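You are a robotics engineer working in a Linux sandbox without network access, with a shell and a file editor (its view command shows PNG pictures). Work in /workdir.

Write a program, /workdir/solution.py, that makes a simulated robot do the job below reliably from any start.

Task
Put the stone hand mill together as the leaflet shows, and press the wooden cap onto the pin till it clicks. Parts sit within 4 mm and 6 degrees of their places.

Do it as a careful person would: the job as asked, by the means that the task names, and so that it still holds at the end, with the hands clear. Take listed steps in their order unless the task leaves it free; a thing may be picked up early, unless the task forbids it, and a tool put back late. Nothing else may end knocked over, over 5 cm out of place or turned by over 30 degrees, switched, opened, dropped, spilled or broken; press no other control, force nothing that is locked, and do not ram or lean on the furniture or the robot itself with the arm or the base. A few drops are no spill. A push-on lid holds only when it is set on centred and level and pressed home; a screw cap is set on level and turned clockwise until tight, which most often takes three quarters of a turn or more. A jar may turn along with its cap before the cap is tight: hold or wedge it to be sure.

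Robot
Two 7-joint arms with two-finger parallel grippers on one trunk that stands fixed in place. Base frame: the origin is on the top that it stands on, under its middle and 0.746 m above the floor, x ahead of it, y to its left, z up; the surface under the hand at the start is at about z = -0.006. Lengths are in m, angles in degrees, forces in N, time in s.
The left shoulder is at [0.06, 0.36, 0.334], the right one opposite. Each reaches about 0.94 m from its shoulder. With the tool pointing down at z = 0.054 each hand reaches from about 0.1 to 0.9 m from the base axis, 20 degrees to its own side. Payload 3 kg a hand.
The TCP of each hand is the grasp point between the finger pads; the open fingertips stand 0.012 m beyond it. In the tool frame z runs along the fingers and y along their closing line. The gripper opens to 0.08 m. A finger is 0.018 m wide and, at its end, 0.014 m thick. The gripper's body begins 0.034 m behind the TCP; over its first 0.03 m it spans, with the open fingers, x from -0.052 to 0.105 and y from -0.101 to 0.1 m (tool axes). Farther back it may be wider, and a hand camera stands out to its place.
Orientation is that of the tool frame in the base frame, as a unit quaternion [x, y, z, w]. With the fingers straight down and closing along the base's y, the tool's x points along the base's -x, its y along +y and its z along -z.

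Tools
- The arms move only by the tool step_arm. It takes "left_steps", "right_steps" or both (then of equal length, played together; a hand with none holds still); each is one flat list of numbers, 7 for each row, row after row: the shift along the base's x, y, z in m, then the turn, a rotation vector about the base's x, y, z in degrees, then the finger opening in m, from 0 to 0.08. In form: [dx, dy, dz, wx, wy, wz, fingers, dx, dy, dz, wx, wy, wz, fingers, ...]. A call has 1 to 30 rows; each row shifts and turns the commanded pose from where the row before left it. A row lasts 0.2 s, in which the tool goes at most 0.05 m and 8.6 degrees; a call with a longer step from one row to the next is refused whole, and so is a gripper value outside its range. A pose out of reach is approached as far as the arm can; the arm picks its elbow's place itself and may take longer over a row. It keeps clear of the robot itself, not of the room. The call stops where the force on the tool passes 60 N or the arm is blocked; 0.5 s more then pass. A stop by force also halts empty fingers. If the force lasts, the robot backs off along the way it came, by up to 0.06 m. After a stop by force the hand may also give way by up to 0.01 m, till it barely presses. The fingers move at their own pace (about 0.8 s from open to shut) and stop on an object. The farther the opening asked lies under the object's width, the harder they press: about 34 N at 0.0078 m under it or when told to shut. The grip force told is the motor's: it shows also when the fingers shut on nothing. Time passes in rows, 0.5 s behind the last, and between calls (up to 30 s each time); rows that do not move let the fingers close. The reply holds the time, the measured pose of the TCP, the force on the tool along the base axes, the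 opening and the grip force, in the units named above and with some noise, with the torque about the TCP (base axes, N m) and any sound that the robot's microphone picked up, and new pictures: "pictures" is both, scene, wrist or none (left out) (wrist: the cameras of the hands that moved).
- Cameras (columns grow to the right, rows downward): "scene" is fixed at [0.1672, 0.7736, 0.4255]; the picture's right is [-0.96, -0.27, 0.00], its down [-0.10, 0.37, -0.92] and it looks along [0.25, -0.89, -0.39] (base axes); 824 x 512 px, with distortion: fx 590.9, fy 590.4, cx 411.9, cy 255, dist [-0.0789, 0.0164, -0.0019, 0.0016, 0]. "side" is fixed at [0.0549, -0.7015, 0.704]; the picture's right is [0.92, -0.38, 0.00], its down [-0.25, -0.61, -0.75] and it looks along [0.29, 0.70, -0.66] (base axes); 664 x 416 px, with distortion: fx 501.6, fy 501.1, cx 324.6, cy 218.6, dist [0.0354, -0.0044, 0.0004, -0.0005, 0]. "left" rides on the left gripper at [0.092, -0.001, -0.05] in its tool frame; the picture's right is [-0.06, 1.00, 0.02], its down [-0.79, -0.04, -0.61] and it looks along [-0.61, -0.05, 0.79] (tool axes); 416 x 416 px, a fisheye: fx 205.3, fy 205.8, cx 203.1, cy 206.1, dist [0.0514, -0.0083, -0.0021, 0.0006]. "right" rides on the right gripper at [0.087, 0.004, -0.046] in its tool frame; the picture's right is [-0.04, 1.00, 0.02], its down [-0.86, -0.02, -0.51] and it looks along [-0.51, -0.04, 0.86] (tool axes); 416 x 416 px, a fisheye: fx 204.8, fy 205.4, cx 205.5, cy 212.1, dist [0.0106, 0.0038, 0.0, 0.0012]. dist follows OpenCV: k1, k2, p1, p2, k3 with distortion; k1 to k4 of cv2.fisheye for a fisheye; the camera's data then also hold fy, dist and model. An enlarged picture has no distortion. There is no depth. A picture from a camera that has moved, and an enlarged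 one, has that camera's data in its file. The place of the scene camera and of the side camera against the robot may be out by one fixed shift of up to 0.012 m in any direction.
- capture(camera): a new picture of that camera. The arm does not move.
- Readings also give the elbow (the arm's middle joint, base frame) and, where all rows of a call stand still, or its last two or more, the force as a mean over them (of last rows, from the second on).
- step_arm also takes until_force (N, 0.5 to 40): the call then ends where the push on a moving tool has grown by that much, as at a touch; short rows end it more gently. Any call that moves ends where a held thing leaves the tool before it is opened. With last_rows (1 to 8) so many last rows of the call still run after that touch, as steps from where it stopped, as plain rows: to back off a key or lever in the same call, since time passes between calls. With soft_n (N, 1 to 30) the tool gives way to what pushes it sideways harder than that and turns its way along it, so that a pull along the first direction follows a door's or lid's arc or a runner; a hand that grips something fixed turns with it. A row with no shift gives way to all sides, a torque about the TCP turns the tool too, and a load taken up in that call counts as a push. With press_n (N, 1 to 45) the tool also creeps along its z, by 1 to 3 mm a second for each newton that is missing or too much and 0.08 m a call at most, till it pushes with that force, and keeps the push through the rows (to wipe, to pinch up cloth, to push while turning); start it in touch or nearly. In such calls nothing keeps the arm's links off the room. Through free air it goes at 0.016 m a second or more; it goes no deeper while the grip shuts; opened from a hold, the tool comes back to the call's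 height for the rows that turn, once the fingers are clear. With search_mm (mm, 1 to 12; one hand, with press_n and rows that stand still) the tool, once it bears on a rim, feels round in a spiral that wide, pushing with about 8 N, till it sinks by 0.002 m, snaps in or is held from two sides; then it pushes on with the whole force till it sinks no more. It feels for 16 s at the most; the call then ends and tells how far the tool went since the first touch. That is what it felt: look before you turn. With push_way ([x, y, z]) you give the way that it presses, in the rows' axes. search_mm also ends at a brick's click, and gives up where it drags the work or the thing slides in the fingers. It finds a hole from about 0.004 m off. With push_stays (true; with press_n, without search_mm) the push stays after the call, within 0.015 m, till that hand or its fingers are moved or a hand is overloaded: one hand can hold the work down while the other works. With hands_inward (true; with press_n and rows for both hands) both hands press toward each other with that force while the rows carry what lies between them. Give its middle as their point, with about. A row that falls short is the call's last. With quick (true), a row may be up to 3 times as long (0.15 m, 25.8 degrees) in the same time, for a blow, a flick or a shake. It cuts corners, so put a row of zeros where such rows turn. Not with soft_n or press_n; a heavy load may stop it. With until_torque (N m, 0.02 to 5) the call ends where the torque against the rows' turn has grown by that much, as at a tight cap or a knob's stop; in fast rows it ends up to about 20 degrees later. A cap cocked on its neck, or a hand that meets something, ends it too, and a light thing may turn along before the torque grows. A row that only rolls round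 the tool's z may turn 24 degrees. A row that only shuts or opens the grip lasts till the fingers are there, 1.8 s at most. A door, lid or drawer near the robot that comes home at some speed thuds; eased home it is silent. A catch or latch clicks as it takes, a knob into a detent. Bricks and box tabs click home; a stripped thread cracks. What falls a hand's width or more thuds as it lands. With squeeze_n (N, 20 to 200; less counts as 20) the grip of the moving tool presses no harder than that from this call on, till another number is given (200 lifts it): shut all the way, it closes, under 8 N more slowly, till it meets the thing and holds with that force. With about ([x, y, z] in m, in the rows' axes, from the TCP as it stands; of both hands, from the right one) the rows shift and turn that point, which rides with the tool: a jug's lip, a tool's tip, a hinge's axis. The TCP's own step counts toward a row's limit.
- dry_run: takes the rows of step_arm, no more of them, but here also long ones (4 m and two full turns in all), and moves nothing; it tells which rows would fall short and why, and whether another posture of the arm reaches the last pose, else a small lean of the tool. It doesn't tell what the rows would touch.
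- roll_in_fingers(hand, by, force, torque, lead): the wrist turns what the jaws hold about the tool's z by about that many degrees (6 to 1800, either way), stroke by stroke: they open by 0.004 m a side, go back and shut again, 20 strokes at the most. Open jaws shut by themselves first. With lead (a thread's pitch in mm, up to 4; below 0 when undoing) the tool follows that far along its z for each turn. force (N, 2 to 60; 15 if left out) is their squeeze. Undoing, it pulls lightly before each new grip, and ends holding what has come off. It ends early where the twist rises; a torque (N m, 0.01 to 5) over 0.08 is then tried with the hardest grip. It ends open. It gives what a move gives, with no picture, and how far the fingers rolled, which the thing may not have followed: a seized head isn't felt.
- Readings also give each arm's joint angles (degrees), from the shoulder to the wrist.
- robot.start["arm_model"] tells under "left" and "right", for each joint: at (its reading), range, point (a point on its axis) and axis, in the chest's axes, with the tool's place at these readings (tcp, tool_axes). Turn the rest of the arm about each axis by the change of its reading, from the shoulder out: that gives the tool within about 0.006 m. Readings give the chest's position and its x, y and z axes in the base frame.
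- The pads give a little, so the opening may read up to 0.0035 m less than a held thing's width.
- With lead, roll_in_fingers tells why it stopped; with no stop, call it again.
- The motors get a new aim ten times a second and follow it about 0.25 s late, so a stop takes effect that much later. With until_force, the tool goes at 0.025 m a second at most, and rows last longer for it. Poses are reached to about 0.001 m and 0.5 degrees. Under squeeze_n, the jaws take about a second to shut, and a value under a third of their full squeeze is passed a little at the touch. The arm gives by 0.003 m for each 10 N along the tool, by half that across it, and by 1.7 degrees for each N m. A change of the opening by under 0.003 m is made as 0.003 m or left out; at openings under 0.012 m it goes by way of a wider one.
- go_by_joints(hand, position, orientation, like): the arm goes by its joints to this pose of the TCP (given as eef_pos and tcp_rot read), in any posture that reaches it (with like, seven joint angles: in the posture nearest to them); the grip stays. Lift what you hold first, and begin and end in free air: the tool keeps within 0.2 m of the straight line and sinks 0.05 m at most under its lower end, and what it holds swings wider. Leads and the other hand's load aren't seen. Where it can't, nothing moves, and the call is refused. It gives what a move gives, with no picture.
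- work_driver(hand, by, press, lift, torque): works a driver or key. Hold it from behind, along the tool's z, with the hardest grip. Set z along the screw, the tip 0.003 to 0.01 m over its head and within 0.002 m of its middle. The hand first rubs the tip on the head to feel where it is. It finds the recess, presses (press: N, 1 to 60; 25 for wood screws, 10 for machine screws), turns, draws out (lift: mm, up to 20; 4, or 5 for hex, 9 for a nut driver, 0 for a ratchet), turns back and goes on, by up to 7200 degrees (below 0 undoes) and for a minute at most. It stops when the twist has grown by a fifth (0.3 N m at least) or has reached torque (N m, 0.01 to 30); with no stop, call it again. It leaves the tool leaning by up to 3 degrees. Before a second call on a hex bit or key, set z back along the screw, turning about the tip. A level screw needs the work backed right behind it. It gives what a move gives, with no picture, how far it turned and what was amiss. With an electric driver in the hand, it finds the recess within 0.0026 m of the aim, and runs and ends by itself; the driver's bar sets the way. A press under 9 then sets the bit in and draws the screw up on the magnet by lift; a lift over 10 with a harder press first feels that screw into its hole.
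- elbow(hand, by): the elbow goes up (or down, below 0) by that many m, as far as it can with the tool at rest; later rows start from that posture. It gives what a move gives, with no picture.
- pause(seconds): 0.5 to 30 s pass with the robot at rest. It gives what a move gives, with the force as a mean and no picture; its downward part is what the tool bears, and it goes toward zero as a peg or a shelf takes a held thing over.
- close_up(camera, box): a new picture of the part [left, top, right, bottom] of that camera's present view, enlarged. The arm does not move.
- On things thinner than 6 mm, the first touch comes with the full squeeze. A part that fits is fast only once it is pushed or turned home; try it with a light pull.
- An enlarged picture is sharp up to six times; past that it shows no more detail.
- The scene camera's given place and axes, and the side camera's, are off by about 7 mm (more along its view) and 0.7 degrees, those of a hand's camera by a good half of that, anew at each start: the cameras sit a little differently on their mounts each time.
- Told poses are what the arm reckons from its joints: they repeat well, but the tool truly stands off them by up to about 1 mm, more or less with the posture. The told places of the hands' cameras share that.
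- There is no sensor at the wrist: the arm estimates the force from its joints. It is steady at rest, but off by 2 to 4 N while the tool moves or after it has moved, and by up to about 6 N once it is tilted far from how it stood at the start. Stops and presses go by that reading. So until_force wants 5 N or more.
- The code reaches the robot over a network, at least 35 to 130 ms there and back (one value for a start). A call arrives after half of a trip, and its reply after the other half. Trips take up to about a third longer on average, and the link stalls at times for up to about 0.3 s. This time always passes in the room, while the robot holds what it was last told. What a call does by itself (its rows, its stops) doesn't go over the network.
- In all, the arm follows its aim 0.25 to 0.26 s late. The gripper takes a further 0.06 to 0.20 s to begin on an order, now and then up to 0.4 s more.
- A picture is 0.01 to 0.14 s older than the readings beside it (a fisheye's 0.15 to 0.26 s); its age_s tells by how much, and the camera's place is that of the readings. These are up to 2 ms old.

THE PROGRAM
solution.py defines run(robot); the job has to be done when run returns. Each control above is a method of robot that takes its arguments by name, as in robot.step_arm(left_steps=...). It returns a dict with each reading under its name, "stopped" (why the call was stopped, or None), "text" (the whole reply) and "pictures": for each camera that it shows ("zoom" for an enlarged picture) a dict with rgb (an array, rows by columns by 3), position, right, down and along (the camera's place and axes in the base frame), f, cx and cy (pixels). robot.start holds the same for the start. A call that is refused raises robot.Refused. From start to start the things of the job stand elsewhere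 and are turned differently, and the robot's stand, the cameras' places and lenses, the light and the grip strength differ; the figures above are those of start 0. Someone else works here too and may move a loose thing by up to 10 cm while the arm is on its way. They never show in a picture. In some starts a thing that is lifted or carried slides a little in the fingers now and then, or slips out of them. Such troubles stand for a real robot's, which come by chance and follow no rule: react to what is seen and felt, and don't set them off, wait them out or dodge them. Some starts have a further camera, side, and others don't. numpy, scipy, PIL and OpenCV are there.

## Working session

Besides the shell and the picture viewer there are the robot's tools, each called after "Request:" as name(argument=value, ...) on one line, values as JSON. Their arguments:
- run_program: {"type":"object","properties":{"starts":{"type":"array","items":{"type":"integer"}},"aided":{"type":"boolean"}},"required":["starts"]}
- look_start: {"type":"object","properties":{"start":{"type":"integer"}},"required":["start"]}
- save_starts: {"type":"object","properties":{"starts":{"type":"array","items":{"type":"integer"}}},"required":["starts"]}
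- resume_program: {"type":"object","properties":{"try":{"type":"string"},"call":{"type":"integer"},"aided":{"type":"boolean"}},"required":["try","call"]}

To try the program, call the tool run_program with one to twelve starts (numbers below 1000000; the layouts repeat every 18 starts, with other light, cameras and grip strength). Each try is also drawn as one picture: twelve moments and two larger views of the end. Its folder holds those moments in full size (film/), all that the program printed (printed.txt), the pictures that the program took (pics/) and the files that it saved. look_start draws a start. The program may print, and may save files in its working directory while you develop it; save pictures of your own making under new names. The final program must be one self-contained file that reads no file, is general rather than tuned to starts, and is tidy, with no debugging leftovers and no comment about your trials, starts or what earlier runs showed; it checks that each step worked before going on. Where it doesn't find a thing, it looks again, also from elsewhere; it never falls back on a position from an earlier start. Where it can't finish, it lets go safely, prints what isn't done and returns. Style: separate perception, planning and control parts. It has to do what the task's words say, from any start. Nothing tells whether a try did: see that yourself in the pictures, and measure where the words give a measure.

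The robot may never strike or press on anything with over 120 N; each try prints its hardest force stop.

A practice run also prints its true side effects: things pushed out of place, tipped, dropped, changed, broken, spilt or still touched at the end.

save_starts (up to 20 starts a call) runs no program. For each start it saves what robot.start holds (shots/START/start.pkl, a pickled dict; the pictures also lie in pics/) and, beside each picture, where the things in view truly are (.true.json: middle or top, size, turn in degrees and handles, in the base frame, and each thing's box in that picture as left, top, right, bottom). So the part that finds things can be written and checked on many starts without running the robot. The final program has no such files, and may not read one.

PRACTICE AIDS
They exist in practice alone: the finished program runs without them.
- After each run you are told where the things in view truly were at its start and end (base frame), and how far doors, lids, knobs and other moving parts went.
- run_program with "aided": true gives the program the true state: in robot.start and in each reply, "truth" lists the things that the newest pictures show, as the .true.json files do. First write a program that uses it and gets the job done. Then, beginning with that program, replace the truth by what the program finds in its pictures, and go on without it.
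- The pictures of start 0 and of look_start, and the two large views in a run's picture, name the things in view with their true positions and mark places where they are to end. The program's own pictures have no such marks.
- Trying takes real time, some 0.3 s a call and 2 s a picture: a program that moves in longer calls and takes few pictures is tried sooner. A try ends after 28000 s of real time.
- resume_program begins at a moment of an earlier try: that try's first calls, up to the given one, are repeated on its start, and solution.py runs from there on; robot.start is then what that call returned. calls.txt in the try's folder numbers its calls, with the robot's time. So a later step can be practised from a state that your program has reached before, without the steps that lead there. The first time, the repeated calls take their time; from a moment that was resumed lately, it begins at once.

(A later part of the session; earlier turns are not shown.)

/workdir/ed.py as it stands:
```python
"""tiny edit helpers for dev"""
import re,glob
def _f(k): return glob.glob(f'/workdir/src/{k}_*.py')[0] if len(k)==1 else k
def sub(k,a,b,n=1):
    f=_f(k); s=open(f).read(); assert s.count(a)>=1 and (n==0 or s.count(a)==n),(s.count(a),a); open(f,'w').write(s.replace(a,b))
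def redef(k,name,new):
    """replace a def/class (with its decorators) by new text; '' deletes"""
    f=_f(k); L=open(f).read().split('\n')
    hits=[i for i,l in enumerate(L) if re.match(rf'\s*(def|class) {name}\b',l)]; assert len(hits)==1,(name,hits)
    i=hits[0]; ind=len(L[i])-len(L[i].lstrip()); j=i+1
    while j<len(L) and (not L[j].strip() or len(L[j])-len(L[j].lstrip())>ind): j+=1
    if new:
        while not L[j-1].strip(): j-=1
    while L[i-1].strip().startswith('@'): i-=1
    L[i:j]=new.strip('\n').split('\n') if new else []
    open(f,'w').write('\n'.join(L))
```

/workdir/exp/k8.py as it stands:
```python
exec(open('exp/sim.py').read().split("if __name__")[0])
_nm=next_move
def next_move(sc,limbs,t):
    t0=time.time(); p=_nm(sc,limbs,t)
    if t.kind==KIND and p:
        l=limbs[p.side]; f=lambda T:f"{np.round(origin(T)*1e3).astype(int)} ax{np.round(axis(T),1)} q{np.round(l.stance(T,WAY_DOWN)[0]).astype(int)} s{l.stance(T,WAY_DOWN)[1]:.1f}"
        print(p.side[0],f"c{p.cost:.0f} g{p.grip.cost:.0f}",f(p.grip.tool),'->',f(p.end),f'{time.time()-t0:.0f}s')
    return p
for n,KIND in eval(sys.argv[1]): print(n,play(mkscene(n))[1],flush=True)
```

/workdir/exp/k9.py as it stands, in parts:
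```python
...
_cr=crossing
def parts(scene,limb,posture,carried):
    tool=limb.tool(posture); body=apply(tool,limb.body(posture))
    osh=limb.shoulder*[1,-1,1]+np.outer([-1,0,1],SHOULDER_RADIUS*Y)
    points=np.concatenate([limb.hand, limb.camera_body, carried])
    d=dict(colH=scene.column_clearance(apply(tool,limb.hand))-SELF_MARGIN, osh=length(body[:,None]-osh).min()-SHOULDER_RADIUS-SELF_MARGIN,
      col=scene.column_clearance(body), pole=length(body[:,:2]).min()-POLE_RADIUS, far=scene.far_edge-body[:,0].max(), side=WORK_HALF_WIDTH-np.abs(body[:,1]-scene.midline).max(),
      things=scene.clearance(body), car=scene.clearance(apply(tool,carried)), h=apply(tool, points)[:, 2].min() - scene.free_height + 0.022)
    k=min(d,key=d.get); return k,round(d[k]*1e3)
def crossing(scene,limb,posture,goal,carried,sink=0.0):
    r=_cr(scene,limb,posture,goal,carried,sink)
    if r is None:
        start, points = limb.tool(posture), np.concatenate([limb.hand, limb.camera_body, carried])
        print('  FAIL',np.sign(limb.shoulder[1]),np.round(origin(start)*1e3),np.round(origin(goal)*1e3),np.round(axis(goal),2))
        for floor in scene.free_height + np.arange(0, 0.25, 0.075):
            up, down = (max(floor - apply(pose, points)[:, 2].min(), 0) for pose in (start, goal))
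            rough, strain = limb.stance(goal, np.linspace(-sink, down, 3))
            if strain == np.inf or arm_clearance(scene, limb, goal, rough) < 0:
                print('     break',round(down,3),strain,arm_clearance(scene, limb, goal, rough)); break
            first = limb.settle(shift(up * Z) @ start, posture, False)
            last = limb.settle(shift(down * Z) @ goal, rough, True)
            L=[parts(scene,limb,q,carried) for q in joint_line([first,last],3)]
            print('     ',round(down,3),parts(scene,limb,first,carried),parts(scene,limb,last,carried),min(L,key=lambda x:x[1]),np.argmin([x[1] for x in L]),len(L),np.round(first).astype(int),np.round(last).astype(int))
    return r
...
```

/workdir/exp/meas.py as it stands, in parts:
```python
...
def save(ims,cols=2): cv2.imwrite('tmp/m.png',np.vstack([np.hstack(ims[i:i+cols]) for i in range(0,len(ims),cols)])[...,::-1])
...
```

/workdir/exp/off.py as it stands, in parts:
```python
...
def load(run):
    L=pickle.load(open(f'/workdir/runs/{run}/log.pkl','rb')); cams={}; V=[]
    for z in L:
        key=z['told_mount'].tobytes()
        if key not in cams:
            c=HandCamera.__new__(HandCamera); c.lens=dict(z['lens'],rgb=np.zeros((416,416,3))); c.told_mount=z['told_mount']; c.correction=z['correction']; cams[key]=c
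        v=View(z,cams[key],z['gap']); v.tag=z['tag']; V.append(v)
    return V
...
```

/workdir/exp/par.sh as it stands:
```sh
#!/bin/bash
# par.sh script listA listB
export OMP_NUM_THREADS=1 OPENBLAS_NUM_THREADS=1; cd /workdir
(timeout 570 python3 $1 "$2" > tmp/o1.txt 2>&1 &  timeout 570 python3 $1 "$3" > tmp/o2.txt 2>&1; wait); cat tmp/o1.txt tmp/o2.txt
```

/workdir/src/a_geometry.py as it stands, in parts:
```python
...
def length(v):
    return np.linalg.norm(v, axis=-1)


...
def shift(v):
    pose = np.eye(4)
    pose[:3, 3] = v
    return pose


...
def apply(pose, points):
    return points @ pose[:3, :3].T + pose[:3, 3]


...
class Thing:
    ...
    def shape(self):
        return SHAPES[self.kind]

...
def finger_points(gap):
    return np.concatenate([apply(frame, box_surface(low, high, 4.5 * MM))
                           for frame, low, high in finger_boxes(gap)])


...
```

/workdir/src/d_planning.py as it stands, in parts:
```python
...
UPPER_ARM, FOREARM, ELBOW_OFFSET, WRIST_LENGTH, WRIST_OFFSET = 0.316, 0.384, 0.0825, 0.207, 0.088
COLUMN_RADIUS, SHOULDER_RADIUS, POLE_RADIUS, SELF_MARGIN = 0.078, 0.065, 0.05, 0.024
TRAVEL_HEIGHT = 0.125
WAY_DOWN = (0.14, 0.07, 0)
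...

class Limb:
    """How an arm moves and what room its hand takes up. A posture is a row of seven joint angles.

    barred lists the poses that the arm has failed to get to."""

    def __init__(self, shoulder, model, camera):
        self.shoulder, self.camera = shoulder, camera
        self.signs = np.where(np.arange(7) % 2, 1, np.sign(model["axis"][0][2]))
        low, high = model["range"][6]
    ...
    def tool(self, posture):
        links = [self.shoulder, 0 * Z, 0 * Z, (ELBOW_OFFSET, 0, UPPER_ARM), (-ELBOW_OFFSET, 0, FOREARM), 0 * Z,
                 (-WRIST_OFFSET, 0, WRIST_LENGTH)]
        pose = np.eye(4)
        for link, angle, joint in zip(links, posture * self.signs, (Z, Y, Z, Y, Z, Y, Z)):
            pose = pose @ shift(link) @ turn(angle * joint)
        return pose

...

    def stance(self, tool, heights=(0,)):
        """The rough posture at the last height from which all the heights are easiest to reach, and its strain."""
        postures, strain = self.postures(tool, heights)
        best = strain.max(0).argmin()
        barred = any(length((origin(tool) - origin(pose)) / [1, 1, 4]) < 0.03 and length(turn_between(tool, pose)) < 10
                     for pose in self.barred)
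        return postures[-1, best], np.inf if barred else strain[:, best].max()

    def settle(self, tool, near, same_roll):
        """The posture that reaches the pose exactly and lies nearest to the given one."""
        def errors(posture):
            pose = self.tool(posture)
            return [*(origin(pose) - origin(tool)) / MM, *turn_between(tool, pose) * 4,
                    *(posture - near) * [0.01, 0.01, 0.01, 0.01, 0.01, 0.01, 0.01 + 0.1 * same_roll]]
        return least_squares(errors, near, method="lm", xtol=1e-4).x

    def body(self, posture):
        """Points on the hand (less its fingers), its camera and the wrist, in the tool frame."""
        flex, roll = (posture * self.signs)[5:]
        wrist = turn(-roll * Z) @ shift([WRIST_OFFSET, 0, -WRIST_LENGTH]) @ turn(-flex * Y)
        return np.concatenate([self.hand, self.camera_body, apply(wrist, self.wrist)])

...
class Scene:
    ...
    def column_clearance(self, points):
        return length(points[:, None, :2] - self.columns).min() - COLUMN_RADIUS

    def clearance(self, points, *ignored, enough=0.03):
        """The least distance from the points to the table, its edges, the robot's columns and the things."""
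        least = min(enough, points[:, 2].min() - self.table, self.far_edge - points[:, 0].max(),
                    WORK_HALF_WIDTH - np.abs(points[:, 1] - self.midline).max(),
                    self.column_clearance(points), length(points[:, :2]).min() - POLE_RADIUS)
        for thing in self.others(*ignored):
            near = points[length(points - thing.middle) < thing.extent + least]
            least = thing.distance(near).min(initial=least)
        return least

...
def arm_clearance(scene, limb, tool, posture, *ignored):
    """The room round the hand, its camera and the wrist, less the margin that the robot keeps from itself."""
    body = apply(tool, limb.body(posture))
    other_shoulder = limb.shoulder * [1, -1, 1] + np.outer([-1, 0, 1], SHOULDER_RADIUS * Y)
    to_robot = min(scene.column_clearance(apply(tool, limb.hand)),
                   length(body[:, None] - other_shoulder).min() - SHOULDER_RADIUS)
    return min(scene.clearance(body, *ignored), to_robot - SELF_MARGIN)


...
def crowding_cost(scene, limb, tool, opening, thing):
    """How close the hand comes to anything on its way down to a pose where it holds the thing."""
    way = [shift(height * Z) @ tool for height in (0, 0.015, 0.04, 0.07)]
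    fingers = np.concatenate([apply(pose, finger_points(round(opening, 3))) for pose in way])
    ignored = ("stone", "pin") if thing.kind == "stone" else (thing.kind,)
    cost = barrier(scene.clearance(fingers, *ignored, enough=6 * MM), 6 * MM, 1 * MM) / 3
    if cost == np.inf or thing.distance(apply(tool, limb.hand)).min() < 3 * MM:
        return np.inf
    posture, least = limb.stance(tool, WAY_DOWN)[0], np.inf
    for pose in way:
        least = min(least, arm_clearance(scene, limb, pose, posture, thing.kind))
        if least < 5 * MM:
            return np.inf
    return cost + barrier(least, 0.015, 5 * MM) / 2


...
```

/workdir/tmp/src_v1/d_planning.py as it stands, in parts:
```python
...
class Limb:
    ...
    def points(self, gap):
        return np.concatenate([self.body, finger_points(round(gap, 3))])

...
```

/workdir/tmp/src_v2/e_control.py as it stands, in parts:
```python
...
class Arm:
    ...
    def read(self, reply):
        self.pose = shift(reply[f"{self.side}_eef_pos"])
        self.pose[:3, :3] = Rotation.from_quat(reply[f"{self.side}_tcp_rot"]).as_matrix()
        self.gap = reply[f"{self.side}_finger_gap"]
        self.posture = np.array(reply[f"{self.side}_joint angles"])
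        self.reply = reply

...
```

View /workdir/tmp/m.png

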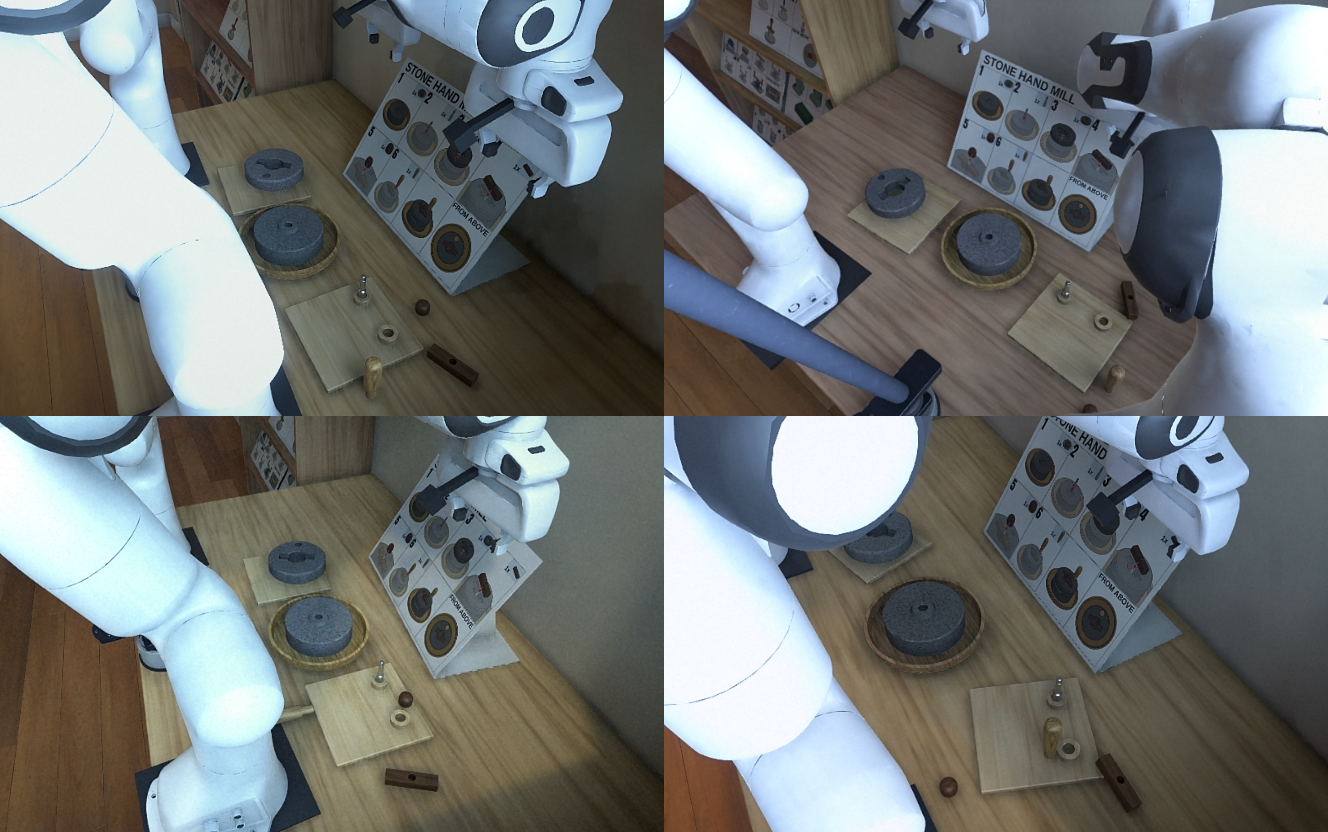

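```bash
cd /workdir && python3 - <<'EOF'
import re
s=open('exp/k9.py').read()
s=s.replace("def parts(scene,limb,posture,carried):\n    tool=limb.tool(posture);","def parts(scene,limb,posture,carried,tool=None):\n    tool=limb.tool(posture) if tool is None else tool;")
s=s.replace("print('     break',round(down,3),strain,arm_clearance(scene, limb, goal, rough)); break","q0=limb.stance(goal,WAY_DOWN)[0]; top=limb.settle(shift(down*Z)@goal,rough,True); print('     break',round(down,3),round(strain,1),parts(scene,limb,rough,carried,goal),np.round(rough),parts(scene,limb,q0,carried,goal),np.round(q0),parts(scene,limb,top,carried)); break")
s=s.replace(", h=apply(tool, points)[:, 2].min() - scene.free_height + 0.022)",")").replace("car=scene.clearance(apply(tool,carried))","x=1")
open('exp/k9.py','w').write(s)
EOF
exp/par.sh exp/k9.py "[13,4]" "[2]" | cut -c1-220 | head -90
python3 - <<'EOF'
import pickle,numpy as np,cv2
from PIL import Image
S=pickle.load(open('/workdir/shots/1/start.pkl','rb')); p=S['pictures']['side']
R=np.column_stack([p['right'],p['down'],p['along']]); im=p['rgb'].copy()
im=cv2.resize(im,None,fx=2,fy=2)
for z in np.arange(0,0.8,0.05):
  for r,c in ((0.02,(255,0,0)),(0.05,(0,255,0))):
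    for a in np.arange(0,6.3,0.2):
        l=(np.array([r*np.cos(a),r*np.sin(a),z])-p['position'])@R
        if l[2]>0: cv2.circle(im,(int(2*(l[0]/l[2]*p['f']+p['cx'])),int(2*(l[1]/l[2]*p['f']+p['cy']))),1,c,-1)
Image.fromarray(im).save('/workdir/tmp/m.png')
EOF
```

```text
  FAIL 1.0 [440. 360. 580.] [ 132. -237.   10.] [-0.1  -0.36 -0.93]
     break 0.122 1.5 ('pole', -10) [ 80.  22.  -0. 130.  -2.   8. -25.] ('colH', 6) [ 80.  40.  -0. 124.  -5.  -5. -25.] ('pole', -10)
13 pin l0 | sto r1 | bri l3 | cap x1 r14(44>44) 10s | han l1
  FAIL 1.0 [440. 360. 580.] [142. -74.  20.] [-0.29  0.24 -0.93]
     break 0.111 0.2 ('pole', -1) [ 76.  11.  -0. 135.  18.  53.  23.] ('pole', 18) [ 76.  27.  -0. 133.  15.  38.  23.] ('pole', -1)
  FAIL -1.0 [151. -82.  21.] [272. 110.  89.] [-0.03 -0.05 -1.  ]
      0.05 ('pole', 15) ('things', 30) ('pole', 10) 0 13 [ 93 -21 -22 171 -31  37 -42] [ 60  14   5 132  -2  37   7]
      0.125 ('pole', 15) ('things', 30) ('pole', 7) 5 14 [ 94 -36 -20 168 -26  55 -46] [ 59   5   6 130   0  47   6]
      0.2 ('col', 14) ('things', 30) ('pole', 0) 6 15 [ 94 -44 -16 161 -22  70 -49] [ 67  -1  -2 126   0  58   5]
      0.275 ('col', 13) ('things', 30) ('pole', -4) 6 15 [ 95 -47 -13 152 -19  82 -51] [ 71  -5  -5 119   0  69   6]
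  FAIL 1.0 [440. 360. 580.] [167. -95.  21.] [-0.15  0.12 -0.98]
     break 0.109 0.1 ('pole', -9) [ 76.  11.  -0. 137.  12.  42.  27.] ('pole', 8) [ 76.  27.  -0. 135.  10.  27.  27.] ('pole', -8)
4 pin r1(11>11) | sto r3 | bri x1 x2 x1 r5(11>3) r3 19s | cap l2(11>11) | han l4(22>22)
  FAIL 1.0 [440. 360. 580.] [ 180. -175.   10.] [ 0.  0. -1.]
     break 0.119 0.2 ('pole', -2) [ 77.  18.  -0. 128.  -1.  34.  63.] ('colH', 14) [ 77.  35.  -0. 125.  -1.  21.  63.] ('osh', -6)
  FAIL 1.0 [440. 360. 580.] [ 180. -175.    8.] [ 0.  0. -1.]
     break 0.121 0.3 ('pole', -3) [ 77.  18.  -0. 128.   1.  34. -73.] ('pole', 15) [ 77.  35.  -0. 125.   1.  20. -73.] ('pole', -3)
  FAIL 1.0 [440. 360. 580.] [ 180. -175.   10.] [ 0.  0. -1.]
     break 0.119 0.4 ('pole', -3) [ 78.  18.  -0. 128.   2.  34. -89.] ('pole', 16) [ 78.  35.  -0. 125.   2.  21. -89.] ('pole', -3)
  FAIL 1.0 [440. 360. 580.] [ 180. -175.   10.] [ 0.  0. -1.]
     break 0.119 0.4 ('pole', -3) [ 78.  18.  -0. 128.   2.  34.  91.] ('pole', 16) [ 78.  35.  -0. 125.   2.  21.  91.] ('pole', -3)
  FAIL 1.0 [440. 360. 580.] [ 180. -175.   10.] [ 0.  0. -1.]
     break 0.119 0.7 ('pole', -2) [  77.   18.   -0.  128.   -1.   34. -117.] ('colH', 14) [  77.   35.   -0.  125.   -1.   21. -117.] ('osh', -6)
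  FAIL 1.0 [440. 360. 580.] [ 180. -175.   10.] [ 0.  0. -1.]
     break 0.119 0.3 ('pole', -4) [ 78.  18.  -0. 128.   3.  34.  75.] ('pole', 15) [ 77.  35.  -0. 125.  -2.  21.  79.] ('pole', -4)
  FAIL 1.0 [440. 360. 580.] [ 180. -175.    8.] [ 0.  0. -1.]
     break 0.121 0.7 ('pole', -3) [ 78.  18.  -0. 128.   6.  34. 103.] ('pole', 16) [ 78.  35.  -0. 124.   6.  21. 103.] ('pole', -3)
  FAIL 1.0 [440. 360. 580.] [ 180. -175.   10.] [ 0.  0. -1.]
     break 0.119 0.5 ('pole', -1) [  77.   18.   -0.  128.   -2.   34. -101.] ('pole', 15) [  77.   35.   -0.  125.   -2.   21. -101.] ('pole', -1)
2 pin l0 | sto r2 | bri l2 | cap x1 x1 x1 x1 x1 x1 x1 x1 l2(11>11) 7s | han l2(11>11)
```

View /workdir/tmp/m.png

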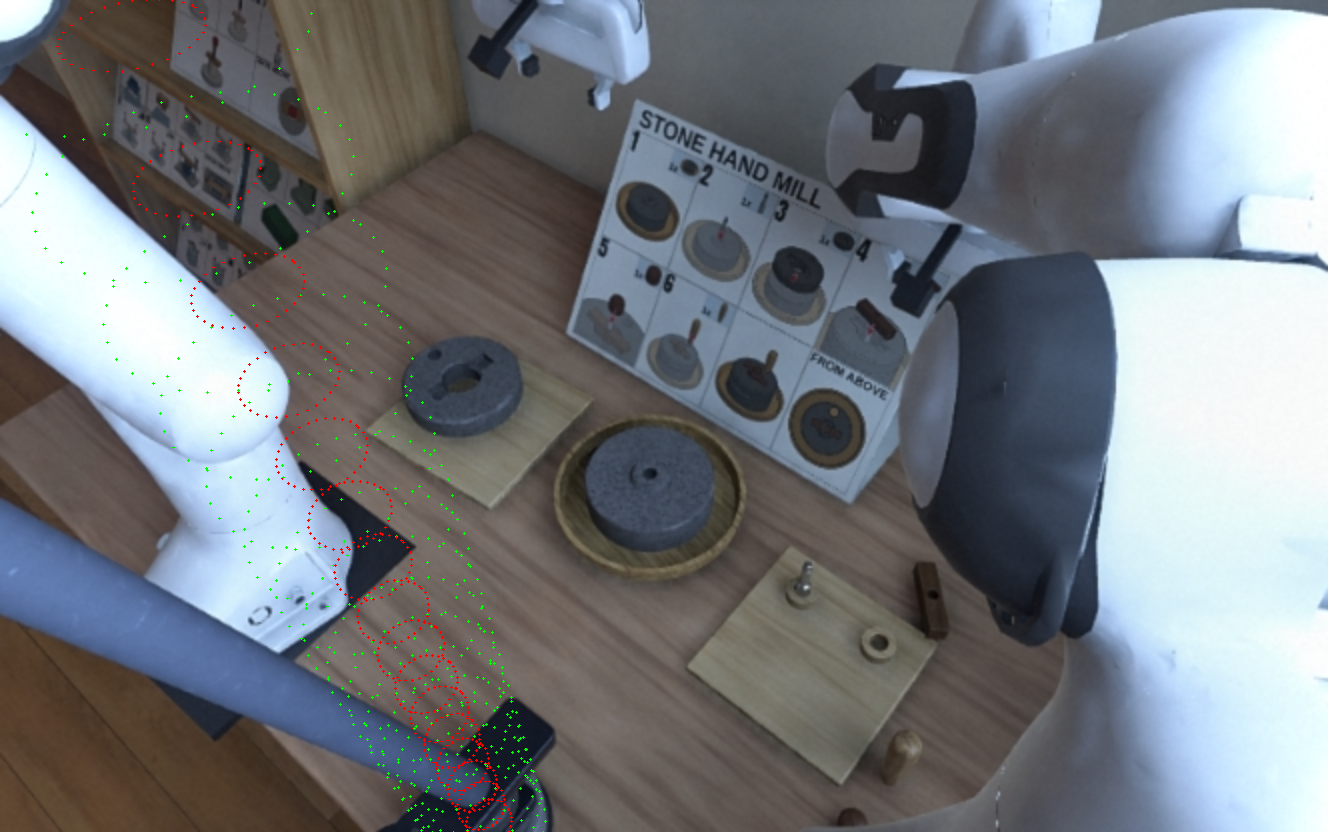

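```bash
cd /workdir && cat > exp/pole.py <<'EOF'
import pickle,numpy as np,cv2,sys
from PIL import Image
lean=np.radians(float(sys.argv[1])); tiles=[]
for n in range(38):
  S=pickle.load(open(f'/workdir/shots/{n}/start.pkl','rb'))
  for cam in ('side','scene'):
    p=S['pictures'].get(cam)
    if p is None or n>=18: continue
    R=np.column_stack([p['right'],p['down'],p['along']]); im=p['rgb'].copy(); cnt=0
    for z in np.arange(0,0.8,0.05):
        for a in np.arange(0,6.3,0.4):
            l=(np.array([0.02*np.cos(a)-np.tan(lean)*max(z-0.06,0),0.02*np.sin(a),z])-p['position'])@R
            u,v=int((l[0]/l[2]*p['f']+p['cx'])),int((l[1]/l[2]*p['f']+p['cy']))
            if l[2]>0 and 0<u<im.shape[1] and 0<v<im.shape[0]: cv2.circle(im,(u,v),1,(255,0,0),-1); cnt+=1
    tiles.append((cnt,n,cam,np.round(p['position'],2),im))
tiles.sort(key=lambda t:-t[0]); print([(t[:4]) for t in tiles[:9]])
M=Image.new('RGB',(1500,936))
for i,t in enumerate(tiles[:9]): M.paste(Image.fromarray(t[4]).resize((500,312)),((i%3)*500,(i//3)*312))
M.save('/workdir/tmp/m.png')
EOF
python3 exp/pole.py 20
```

```text
[(224, 4, 'side', array([0.39, 1.44, 1.08])), (192, 3, 'scene', array([-0.1 ,  1.11,  0.44])), (192, 11, 'scene', array([0.24, 1.12, 0.63])), (179, 15, 'scene', array([-0.09,  0.02,  0.87])), (176, 8, 'scene', array([0.26, 1.06, 0.51])), (166, 1, 'side', array([-0.11, -0.28,  0.89])), (164, 3, 'side', array([ 0.31, -0.68,  0.77])), (160, 5, 'scene', array([-0.09,  0.01,  0.87])), (160, 12, 'scene', array([0.31, 0.82, 0.49]))]
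```

View /workdir/tmp/m.png

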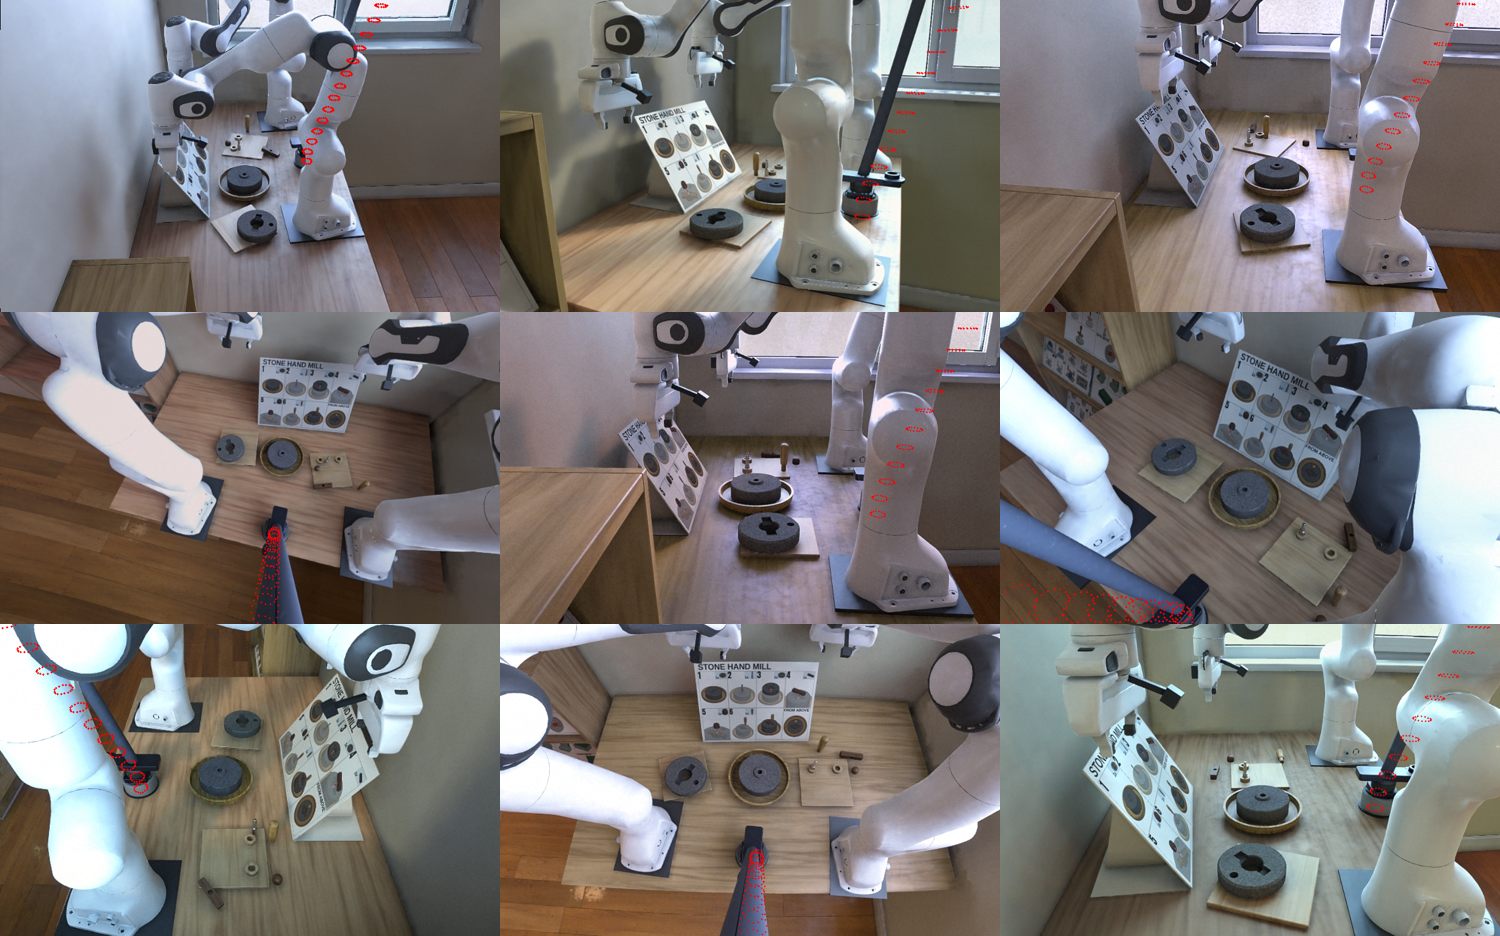

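```bash
cd /workdir && cat > /tmp/p.py <<'EOF'
exec(open('ed.py').read())
sub('d','COLUMN_RADIUS, SHOULDER_RADIUS, POLE_RADIUS, SELF_MARGIN = 0.078, 0.065, 0.05, 0.024','COLUMN_RADIUS, SHOULDER_RADIUS, SELF_MARGIN = 0.078, 0.065, 0.024')
sub('d','''    def stance(self, tool, heights=(0,)):
        """The rough posture at the last height from which all the heights are easiest to reach, and its strain."""
''','''    def stances(self, tool, heights):
        """The rough postures in which the pose, raised by each height in turn, is easiest to reach, and their strain."""
''')
sub('d','''        return postures[-1, best], np.inf if barred else strain[:, best].max()
''','''        return postures[:, best], np.inf if barred else strain[:, best].max()

    def stance(self, tool, heights=(0,)):
        """The same for the last height alone."""
        postures, strain = self.stances(tool, heights)
        return postures[-1], strain
''')
sub('d','''                    self.column_clearance(points), length(points[:, :2]).min() - POLE_RADIUS)''','''                    self.column_clearance(points), mast_clearance(points))''')
sub('d','''class Limb:''','''def mast_clearance(points):
    """The distance to the mast, which stands on a wide foot between the arms and leans back."""
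    radius = np.interp(points[:, 2], (0.1, 0.15), (0.08, 0.02 + SELF_MARGIN))
    return (length(points[:, :2] + np.outer(points[:, 2], (0.15, 0))) - radius).min()


class Limb:''')
sub('d','''    to_robot = min(scene.column_clearance(apply(tool, limb.hand)),
                   length(body[:, None] - other_shoulder).min() - SHOULDER_RADIUS)
    return min(scene.clearance(body, *ignored), to_robot - SELF_MARGIN)
''','''    return min(scene.clearance(body, *ignored), scene.column_clearance(apply(tool, limb.hand)) - SELF_MARGIN,
               length(body[:, None] - other_shoulder).min() - SHOULDER_RADIUS - SELF_MARGIN / 2)
''')
sub('d','''        rough, strain = limb.stance(goal, np.linspace(-sink, down, 3))
        if strain == np.inf or arm_clearance(scene, limb, goal, rough) < 0:
            break
        first = limb.settle(shift(up * Z) @ start, posture, False)
        last = limb.settle(shift(down * Z) @ goal, rough, True)
''','''        (_, at_goal, above), strain = limb.stances(goal, (-sink, 0, down))
        if strain == np.inf or arm_clearance(scene, limb, goal, at_goal) < 0:
            break
        first = limb.settle(shift(up * Z) @ start, posture, False)
        last = limb.settle(shift(down * Z) @ goal, above, True)
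''')
sub('d','''    way = [shift(height * Z) @ tool for height in (0, 0.015, 0.04, 0.07)]
    fingers = np.concatenate([apply(pose, finger_points(round(opening, 3))) for pose in way])
''','''    heights = 0, 0.015, 0.04, 0.07, TRAVEL_HEIGHT
    way = [shift(height * Z) @ tool for height in heights]
    fingers = np.concatenate([apply(pose, finger_points(round(opening, 3))) for pose in way[:-1]])
''')
sub('d','''    posture, least = limb.stance(tool, WAY_DOWN)[0], np.inf
    for pose in way:
''','''    least = np.inf
    for pose, posture in zip(way, limb.stances(tool, heights)[0]):
''')
EOF
python3 /tmp/p.py && sed -i 's/pole=length(body\[:,:2\]).min()-POLE_RADIUS/pole=mast_clearance(body)/; s/-SHOULDER_RADIUS-SELF_MARGIN,/-SHOULDER_RADIUS-SELF_MARGIN\/2,/' exp/k9.py && exp/par.sh exp/k9.py "range(9)" "[*range(9,18),24]" | cut -c1-220
```

```text
0 pin l0 | sto r0 | bri r2 | cap r1 | han l3(11>11)
1 pin l0 | sto r2 | bri r6(22>14) | cap l16(44>44)[sw-2 q3,108,153,15,17] 5s | han l1
2 pin l0 | sto r2 | bri l2 | cap l1 | han l1
3 pin l0 | sto r1 | bri l11(22>11) l2 6s | cap r3(11>11) | han r0
4 pin r1(11>11) | sto r2 | bri r9(11>3) | cap l2(11>11) | han l3(22>22)
5 pin l0 | sto r0 | bri r1 r19(33>57)[sw10 q18,113,149,23,-172] l14(44>46) r2 23s | cap l3(11>11) | han r0
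6 pin l1 | sto r0 | bri r20(33>33) l2 9s | cap l5(22>22) | han r0
7 pin l0 | sto r3 | bri l17(44>46) r12(44>46) l2 13s | cap l0 | han l4(22>22)
8 pin r0 | sto r0 | bri r7(22>22) | cap l10(22>22) 4s | han l0
9 pin l2(11>11) | sto r0 | bri l4(11>11) l2 5s | cap r2(11>11) | han r0
10 pin r1(11>11) | sto l0 | bri r7(22>22) | cap r1(11>11) | han l10(22>18)[sw-10 q15,120,-13,-2,-196] r14(44>46)
11 pin r0 | sto r0 | bri r7(0>15) | cap l8(33>33) | han r1(11>11)
12 pin r0 | sto r1 | bri r2 | cap r1 | han r10(44>42)
13 pin l0 | sto r1 | bri l3 | cap l8(22>22) 4s | han l1
14 pin l0 | sto r1 | bri l7(0>8) | cap l1 | han r0
15 pin l0 | sto r0 | bri l2 | cap l1 | han l4(22>22)
16 pin r0 | sto r1 | bri l2(11>0) | cap r1 | han l1
17 pin r5(22>22) | sto l1 | bri r6(33>33) l2 | cap r4(22>22) | han l5(22>22) 6s
24 pin l1 | sto r0 | bri r20(33>33) r13(44>46) r0 r15(44>46) l2 57s | cap l5(22>22) | han r0
```

```bash
cd /workdir && exp/par.sh exp/k8.py "[(24,'bridge')]" "[(5,'bridge'),(7,'bridge'),(6,'bridge')]"; grep -E "choose|!!" runs/027_start24/trace.txt | cut -c1-200; cat exp/mock.py
```

```text
r c20 g12 [ 248 -419   12] ax[-0.4  0.4 -0.8] q[-24  15   0 167   9  30   7] s2.8 -> [ 177 -129   12] ax[-0.3 -0.5 -0.8] q[ 61  18   0 156   2  38   3] s0.0 11s
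r c13 g2 [ 168 -143   14] ax[-0.4 -0.6 -0.7] q[ 61  22   0 151   2  50   3] s0.0 -> [321 155  55] ax[-0.7 -0.2 -0.7] q[  54   50    0   86   24   83 -153] s3.0 5s
r c0 g0 [309 155  54] ax[ 0.  0. -1.] q[ 64  31   0 122  -1  28 -41] s0.1 -> [311 155  54] ax[ 0.  0. -1.] q[ 64  31   0 121  -1  28  -1] s0.0 25s
r c15 g1 [313 160  58] ax[-0.3 -0.6 -0.7] q[  64   56    0   73   -2   95 -181] s3.3 -> [ 172 -143   10] ax[-0.5 -0.5 -0.7] q[ 58  24   0 150   9  52   3] s0.1 14s
l c2 g1 [ 160 -155   12] ax[ 0.  0. -1.] q[ 79  32   0 130  -3  18 -53] s0.2 -> [351 -27  82] ax[-0. -0. -1.] q[ 53  17   0 140  -3  23 -65] s0.3 0s
24 pin l1 | sto r0 | bri r20(33>33) r13(44>46) r0 r15(44>46) l2 56s | cap l5(22>22) | han r0
r c1 g0 [ 407 -352   17] ax[ 0.  0. -1.] q[  1  18   0 162  -1   0 -85] s0.7 -> [ 410 -460   17] ax[-0.  0. -1.] q[-17  19   0 159  -3   2 -61] s0.2 6s
r c19 g3 [ 434 -434   17] ax[-0.4 -0.4 -0.8] q[ -2  25   0 142 -26  39 -25] s1.0 -> [284 246  86] ax[ 0.   0.8 -0.5] q[  70   33    0  116  145   32 -153] s5.6 6s
l c14 g1 [294 255  69] ax[-0.7  0.  -0.7] q[  17   12    0  152    9   59 -173] s1.6 -> [293 239  25] ax[-0.3  0.6 -0.7] q[ 38  21   0 150 -17  53  -9] s0.4 9s
r c2 g1 [285 256  27] ax[ 0.  0. -1.] q[ 70  44   0 101  -3  35 -45] s0.5 -> [276   0  98] ax[ 0. -0. -1.] q[ 59   7   0 153   1  20 -17] s0.0 0s
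5 pin l0 | sto r0 | bri r1 r19(33>57)[sw10 q18,113,149,23,-172] l14(44>46) r2 22s | cap l3(11>11) | han r0
l c17 g5 [ 348 -118   10] ax[ 0.2  0.7 -0.7] q[ 67  51   0  91 -21  76 -25] s1.1 -> [343 344  60] ax[-0.7  0.3 -0.7] q[   9   18    0  145  -10   63 -185] s1.9 8s
r c12 g1 [332 339  60] ax[ 0.3  0.6 -0.7] q[ 69  53   0 101   2 -18  -1] s1.7 -> [ 247 -176    8] ax[-0.5 -0.5 -0.7] q[ 46  26   0 146  -2  54  -1] s0.0 4s
l c2 g1 [ 235 -190   11] ax[ 0.  0. -1.] q[ 73  37   0 119   2  24 -61] s0.2 -> [263  66  86] ax[-0. -0. -1.] q[ 56   3   0 163   2  14 -81] s0.4 0s
7 pin l0 | sto r3 | bri l17(44>46) r12(44>46) l2 13s | cap l0 | han l4(22>22)
r c20 g12 [ 255 -418   14] ax[-0.4  0.4 -0.8] q[-23  14   0 166  11  31   7] s2.2 -> [ 178 -129   11] ax[-0.3 -0.4 -0.8] q[ 61  19   0 156   3  38   3] s0.0 8s
l c2 g1 [ 160 -155   12] ax[ 0.  0. -1.] q[ 79  32   0 130  -1  18 -45] s0.1 -> [351 -27  82] ax[-0.  0. -1.] q[ 53  17   0 140  -3  23 -65] s0.3 0s
6 pin l1 | sto r0 | bri r20(33>33) l2 9s | cap l5(22>22) | han r0
[238s c154 p40]   choose Plan(left cost 0.7 grip 0.0 lean 0>0 final -> pin([350.5 -27.   55. ] y-15 t0.0 q0.79)) 0.5s
[308s c204 p51]   choose Plan(right cost 0.3 grip 0.0 lean 0>0 final -> stone([350.4 -26.9  54.7] y60 t0.0 q0.71)) 0.1s
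[374s c248 p59]   choose Plan(left cost 18.8 grip 13.9 lean 0>0 stage -> bridge([435.  305.7   1.8] y-144 t90.0 q0.79)) 31.9s
[414s c253 p59] !! refused it found no way there; nothing moved
[423s c255 p59] !! the left arm was stopped on its way
[461s c281 p65]   choose Plan(left cost 19.5 grip 13.9 lean 0>0 stage -> bridge([435.  305.7   1.8] y36 t90.0 q0.83)) 24.3s
[498s c286 p65] !! refused it found no way there; nothing moved
[524s c302 p68] !! refused it found no way there; nothing moved
[525s c303 p68] !! the left arm was stopped on its way
[579s c339 p75]   choose Plan(left cost 16.5 grip 5.4 lean 44>46 stage -> bridge([310.  152.4  40.8] y2 t90.0 q0.80)) 9.2s
[647s c377 p82]   choose Plan(right cost 15.7 grip 3.3 lean 44>46 stage -> bridge([ 385.  -460.9    0.9] y-8 t0.0 q0.91)) 17.3s
[737s c422 p89]   choose Plan(right cost 2.4 grip 1.0 lean 0>0 final -> bridge([350.5 -26.2  71.1] y61 t0.4 q0.90)) 0.4s
[794s c462 p98]   choose Plan(left cost 1.4 grip 0.6 lean 0>1 final -> cap([351.7 -26.7  86.8] y90 t0.0 q0.84)) 0.7s
[807s c467 p98] !! refused it found no way there; nothing moved
[895s c534 p115]   choose Plan(right cost 0.0 grip 0.0 lean 0>1 final -> handle([310.1  -3.2  89.6] y46 t0.4 q0.84)) 0.3s
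exec(open('exp/sim.py').read().split("if __name__")[0])
import traceback
class Fake:
    class Refused(Exception): pass
    def __init__(s,n,W):
        s.start=pickle.load(open(f'shots/{n}/start.pkl','rb')); s.W=W; s.L=mklimbs(); s.notes=[]; s.pics=0; s.calls=0
        s.q={k:np.array(s.start[k+'_joint angles']) for k in s.L}; s.T={k:s.L[k].tool(s.q[k]) for k in s.L}; s.gap={k:0.08 for k in s.L}; s.held={}
    def note(s,t):
        t=t+'@'+'/'.join(f.name for f in traceback.extract_stack() if f.name in('pick','insert','set_down','park','survey','calibrate','close_views','press_cap','release','raise_hands','find_base'))
        if t not in s.notes: s.notes.append(t)
    def reply(s,stopped=None,text=''):
        r=dict(stopped=stopped,text=text,clock=0); s.calls+=1
        for k in s.L: r.update({k+'_eef_pos':origin(s.T[k]).copy(),k+'_tcp_rot':Rotation.from_matrix(s.T[k][:3,:3]).as_quat(),k+'_finger_gap':s.gap[k],k+'_wrist_force':[0,0,0],k+'_joint angles':s.q[k]})
        return r
    def put(s,k,q):
        l=s.L[k]; s.q[k]=q; s.T[k]=T=l.tool(q)
        if k in s.held: s.W.add(s.held[k].moved(T))
        P=apply(T,l.body(q))
        for o in s.W.others():
            near=P[length(P-o.middle)<o.extent]
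            if len(near) and o.distance(near).min()<0.001: s.note(f'{k[0]} hits {o.kind}')
        if s.W.clearance(P,*s.W.things)<-0.005: s.note(f'{k[0]} edge')
        if abs(swivel(l,q))>25: s.note(f'{k[0]} swivel')
        R=np.array(model[k]['range'])
        if ((q<R[:,0])|(q>R[:,1])).any(): s.note(f'{k[0]} limit{np.flatnonzero((q<R[:,0])|(q>R[:,1]))+1}')
    def step_arm(s,**a):
        k='left' if 'left_steps' in a else 'right'; rows=np.reshape(a[k+'_steps'],(-1,7)); T=s.T[k]
        assert len(rows)<=30 and length(rows[:,:3]).max()<=0.05 and length(rows[:,3:6]).max()<=8.6 and 0<=rows[0,6]<=0.08
        for i,r in enumerate(rows):
            T=shift(r[:3])@turn_about(origin(T),r[3:6])@T
            if i%4==3 or i==len(rows)-1: s.put(k,s.L[k].settle(T,s.q[k],False))
        g=rows[-1,6]
        if g==0 and k not in s.held and s.gap[k]>0:
            o=min((s.W.things[x] for x in SEATS),key=lambda o:o.distance(origin(T)[None])[0])
            s.gap[k]=0
            if o.distance(origin(T)[None])[0]<0.015: s.held[k]=EXPECT[0].moved(inverse(T)); s.gap[k]=THICKNESS[o.kind]*o.mm
        elif g>0:
            h=s.held.pop(k,None); s.gap[k]=g
            if h and h.kind=='bridge' and s.W.is_over_bed(s.W.things['bridge']): s.W.add(s.W.things['bridge'].moved(shift(-0.0035*Z)))
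        if 'until_force' in a and s.gap[k]==0: return s.reply('force','heard: snap')
        return s.reply()
    def go_by_joints(s,hand,position,orientation,like):
        for q in joint_line([s.q[hand],np.array(like)],4): s.put(hand,q)
        return s.reply()
    def pause(s,seconds): return s.reply()
    def pic(s,k):
        s.pics+=1; P=s.T[k]@s.L[k].camera.told_mount
        return dict(S0['pictures'][k],position=origin(P),right=P[:3,0],down=P[:3,1],along=P[:3,2])
    def capture(s,camera): return dict(pictures={camera:s.pic(camera)})
    def close_up(s,camera,box): return dict(pictures={'zoom':s.pic(camera)})
EXPECT=[None]; _pick=Fitter.pick
def _pk(self,arm,thing,grip): EXPECT[0]=grip.held; STEPS.append(thing.kind[0]+arm.side[0].upper()); return _pick(self,arm,thing,grip)
Fitter.pick=_pk
_lo=lookout
def lookout(scene,limb,entry,load,gap):
    p=_lo(scene,limb,entry,load,gap); v=limb.camera.preview(p,gap)
    STEPS[-1]+=f"({length((origin(p)-origin(entry))[:2])*1e3:.0f}:"+','.join(f"{v.shows(landmarks(scene.things[n],load.kind),[load.moved(p),*scene.others(n)]).mean():.1f}" for n in TAKERS[load.kind])+')'
    return p
def true(kind,views=None):
    t=W.things[kind]
    if views is not None and sum(len(visible_outline(t,v,W.others(kind))[0])>=8 for v in views)<min(2,max(len(views),1)): return replace(t,score=0)
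    return replace(t,score=0.8)
overview=lambda v,s:[true('base'),true('leaflet')]
calibrate=lambda cam,v,c,r,k:W.things['base'].on_axis(BED_HEIGHT)[2]
measure_base=lambda f,v:true('base')
find_board=lambda v,sp,s,o:[true(k) for k in('board','rack') if k in W.things]
candidates=lambda kind,sc,sp,v,o=(),count=1:[t for t in [true(kind,v)] if t.score]
identify=refine=lambda g,v,o:true(g.kind,v)
track=find_held=lambda t,v,o:true(t.kind,[v])
def trial(n,world):
    global W,STEPS; W=world; STEPS=[]; f=Fake(n,W); t0=time.time(); out=[]
    globals()['print']=lambda *a,**k:out.append(' '.join(map(str,a)))
    try: run(f)
    except Exception: out.append(traceback.format_exc()[-700:])
    del globals()['print']
    return f"{' '.join(STEPS)} | {' '.join(out)} | {f.notes} {f.pics}p {f.calls}c {time.time()-t0:.0f}s"
if __name__=='__main__' and len(sys.argv)>1:
    for n in eval(sys.argv[1]): print(n,trial(n,mkscene(n)),flush=True)
```

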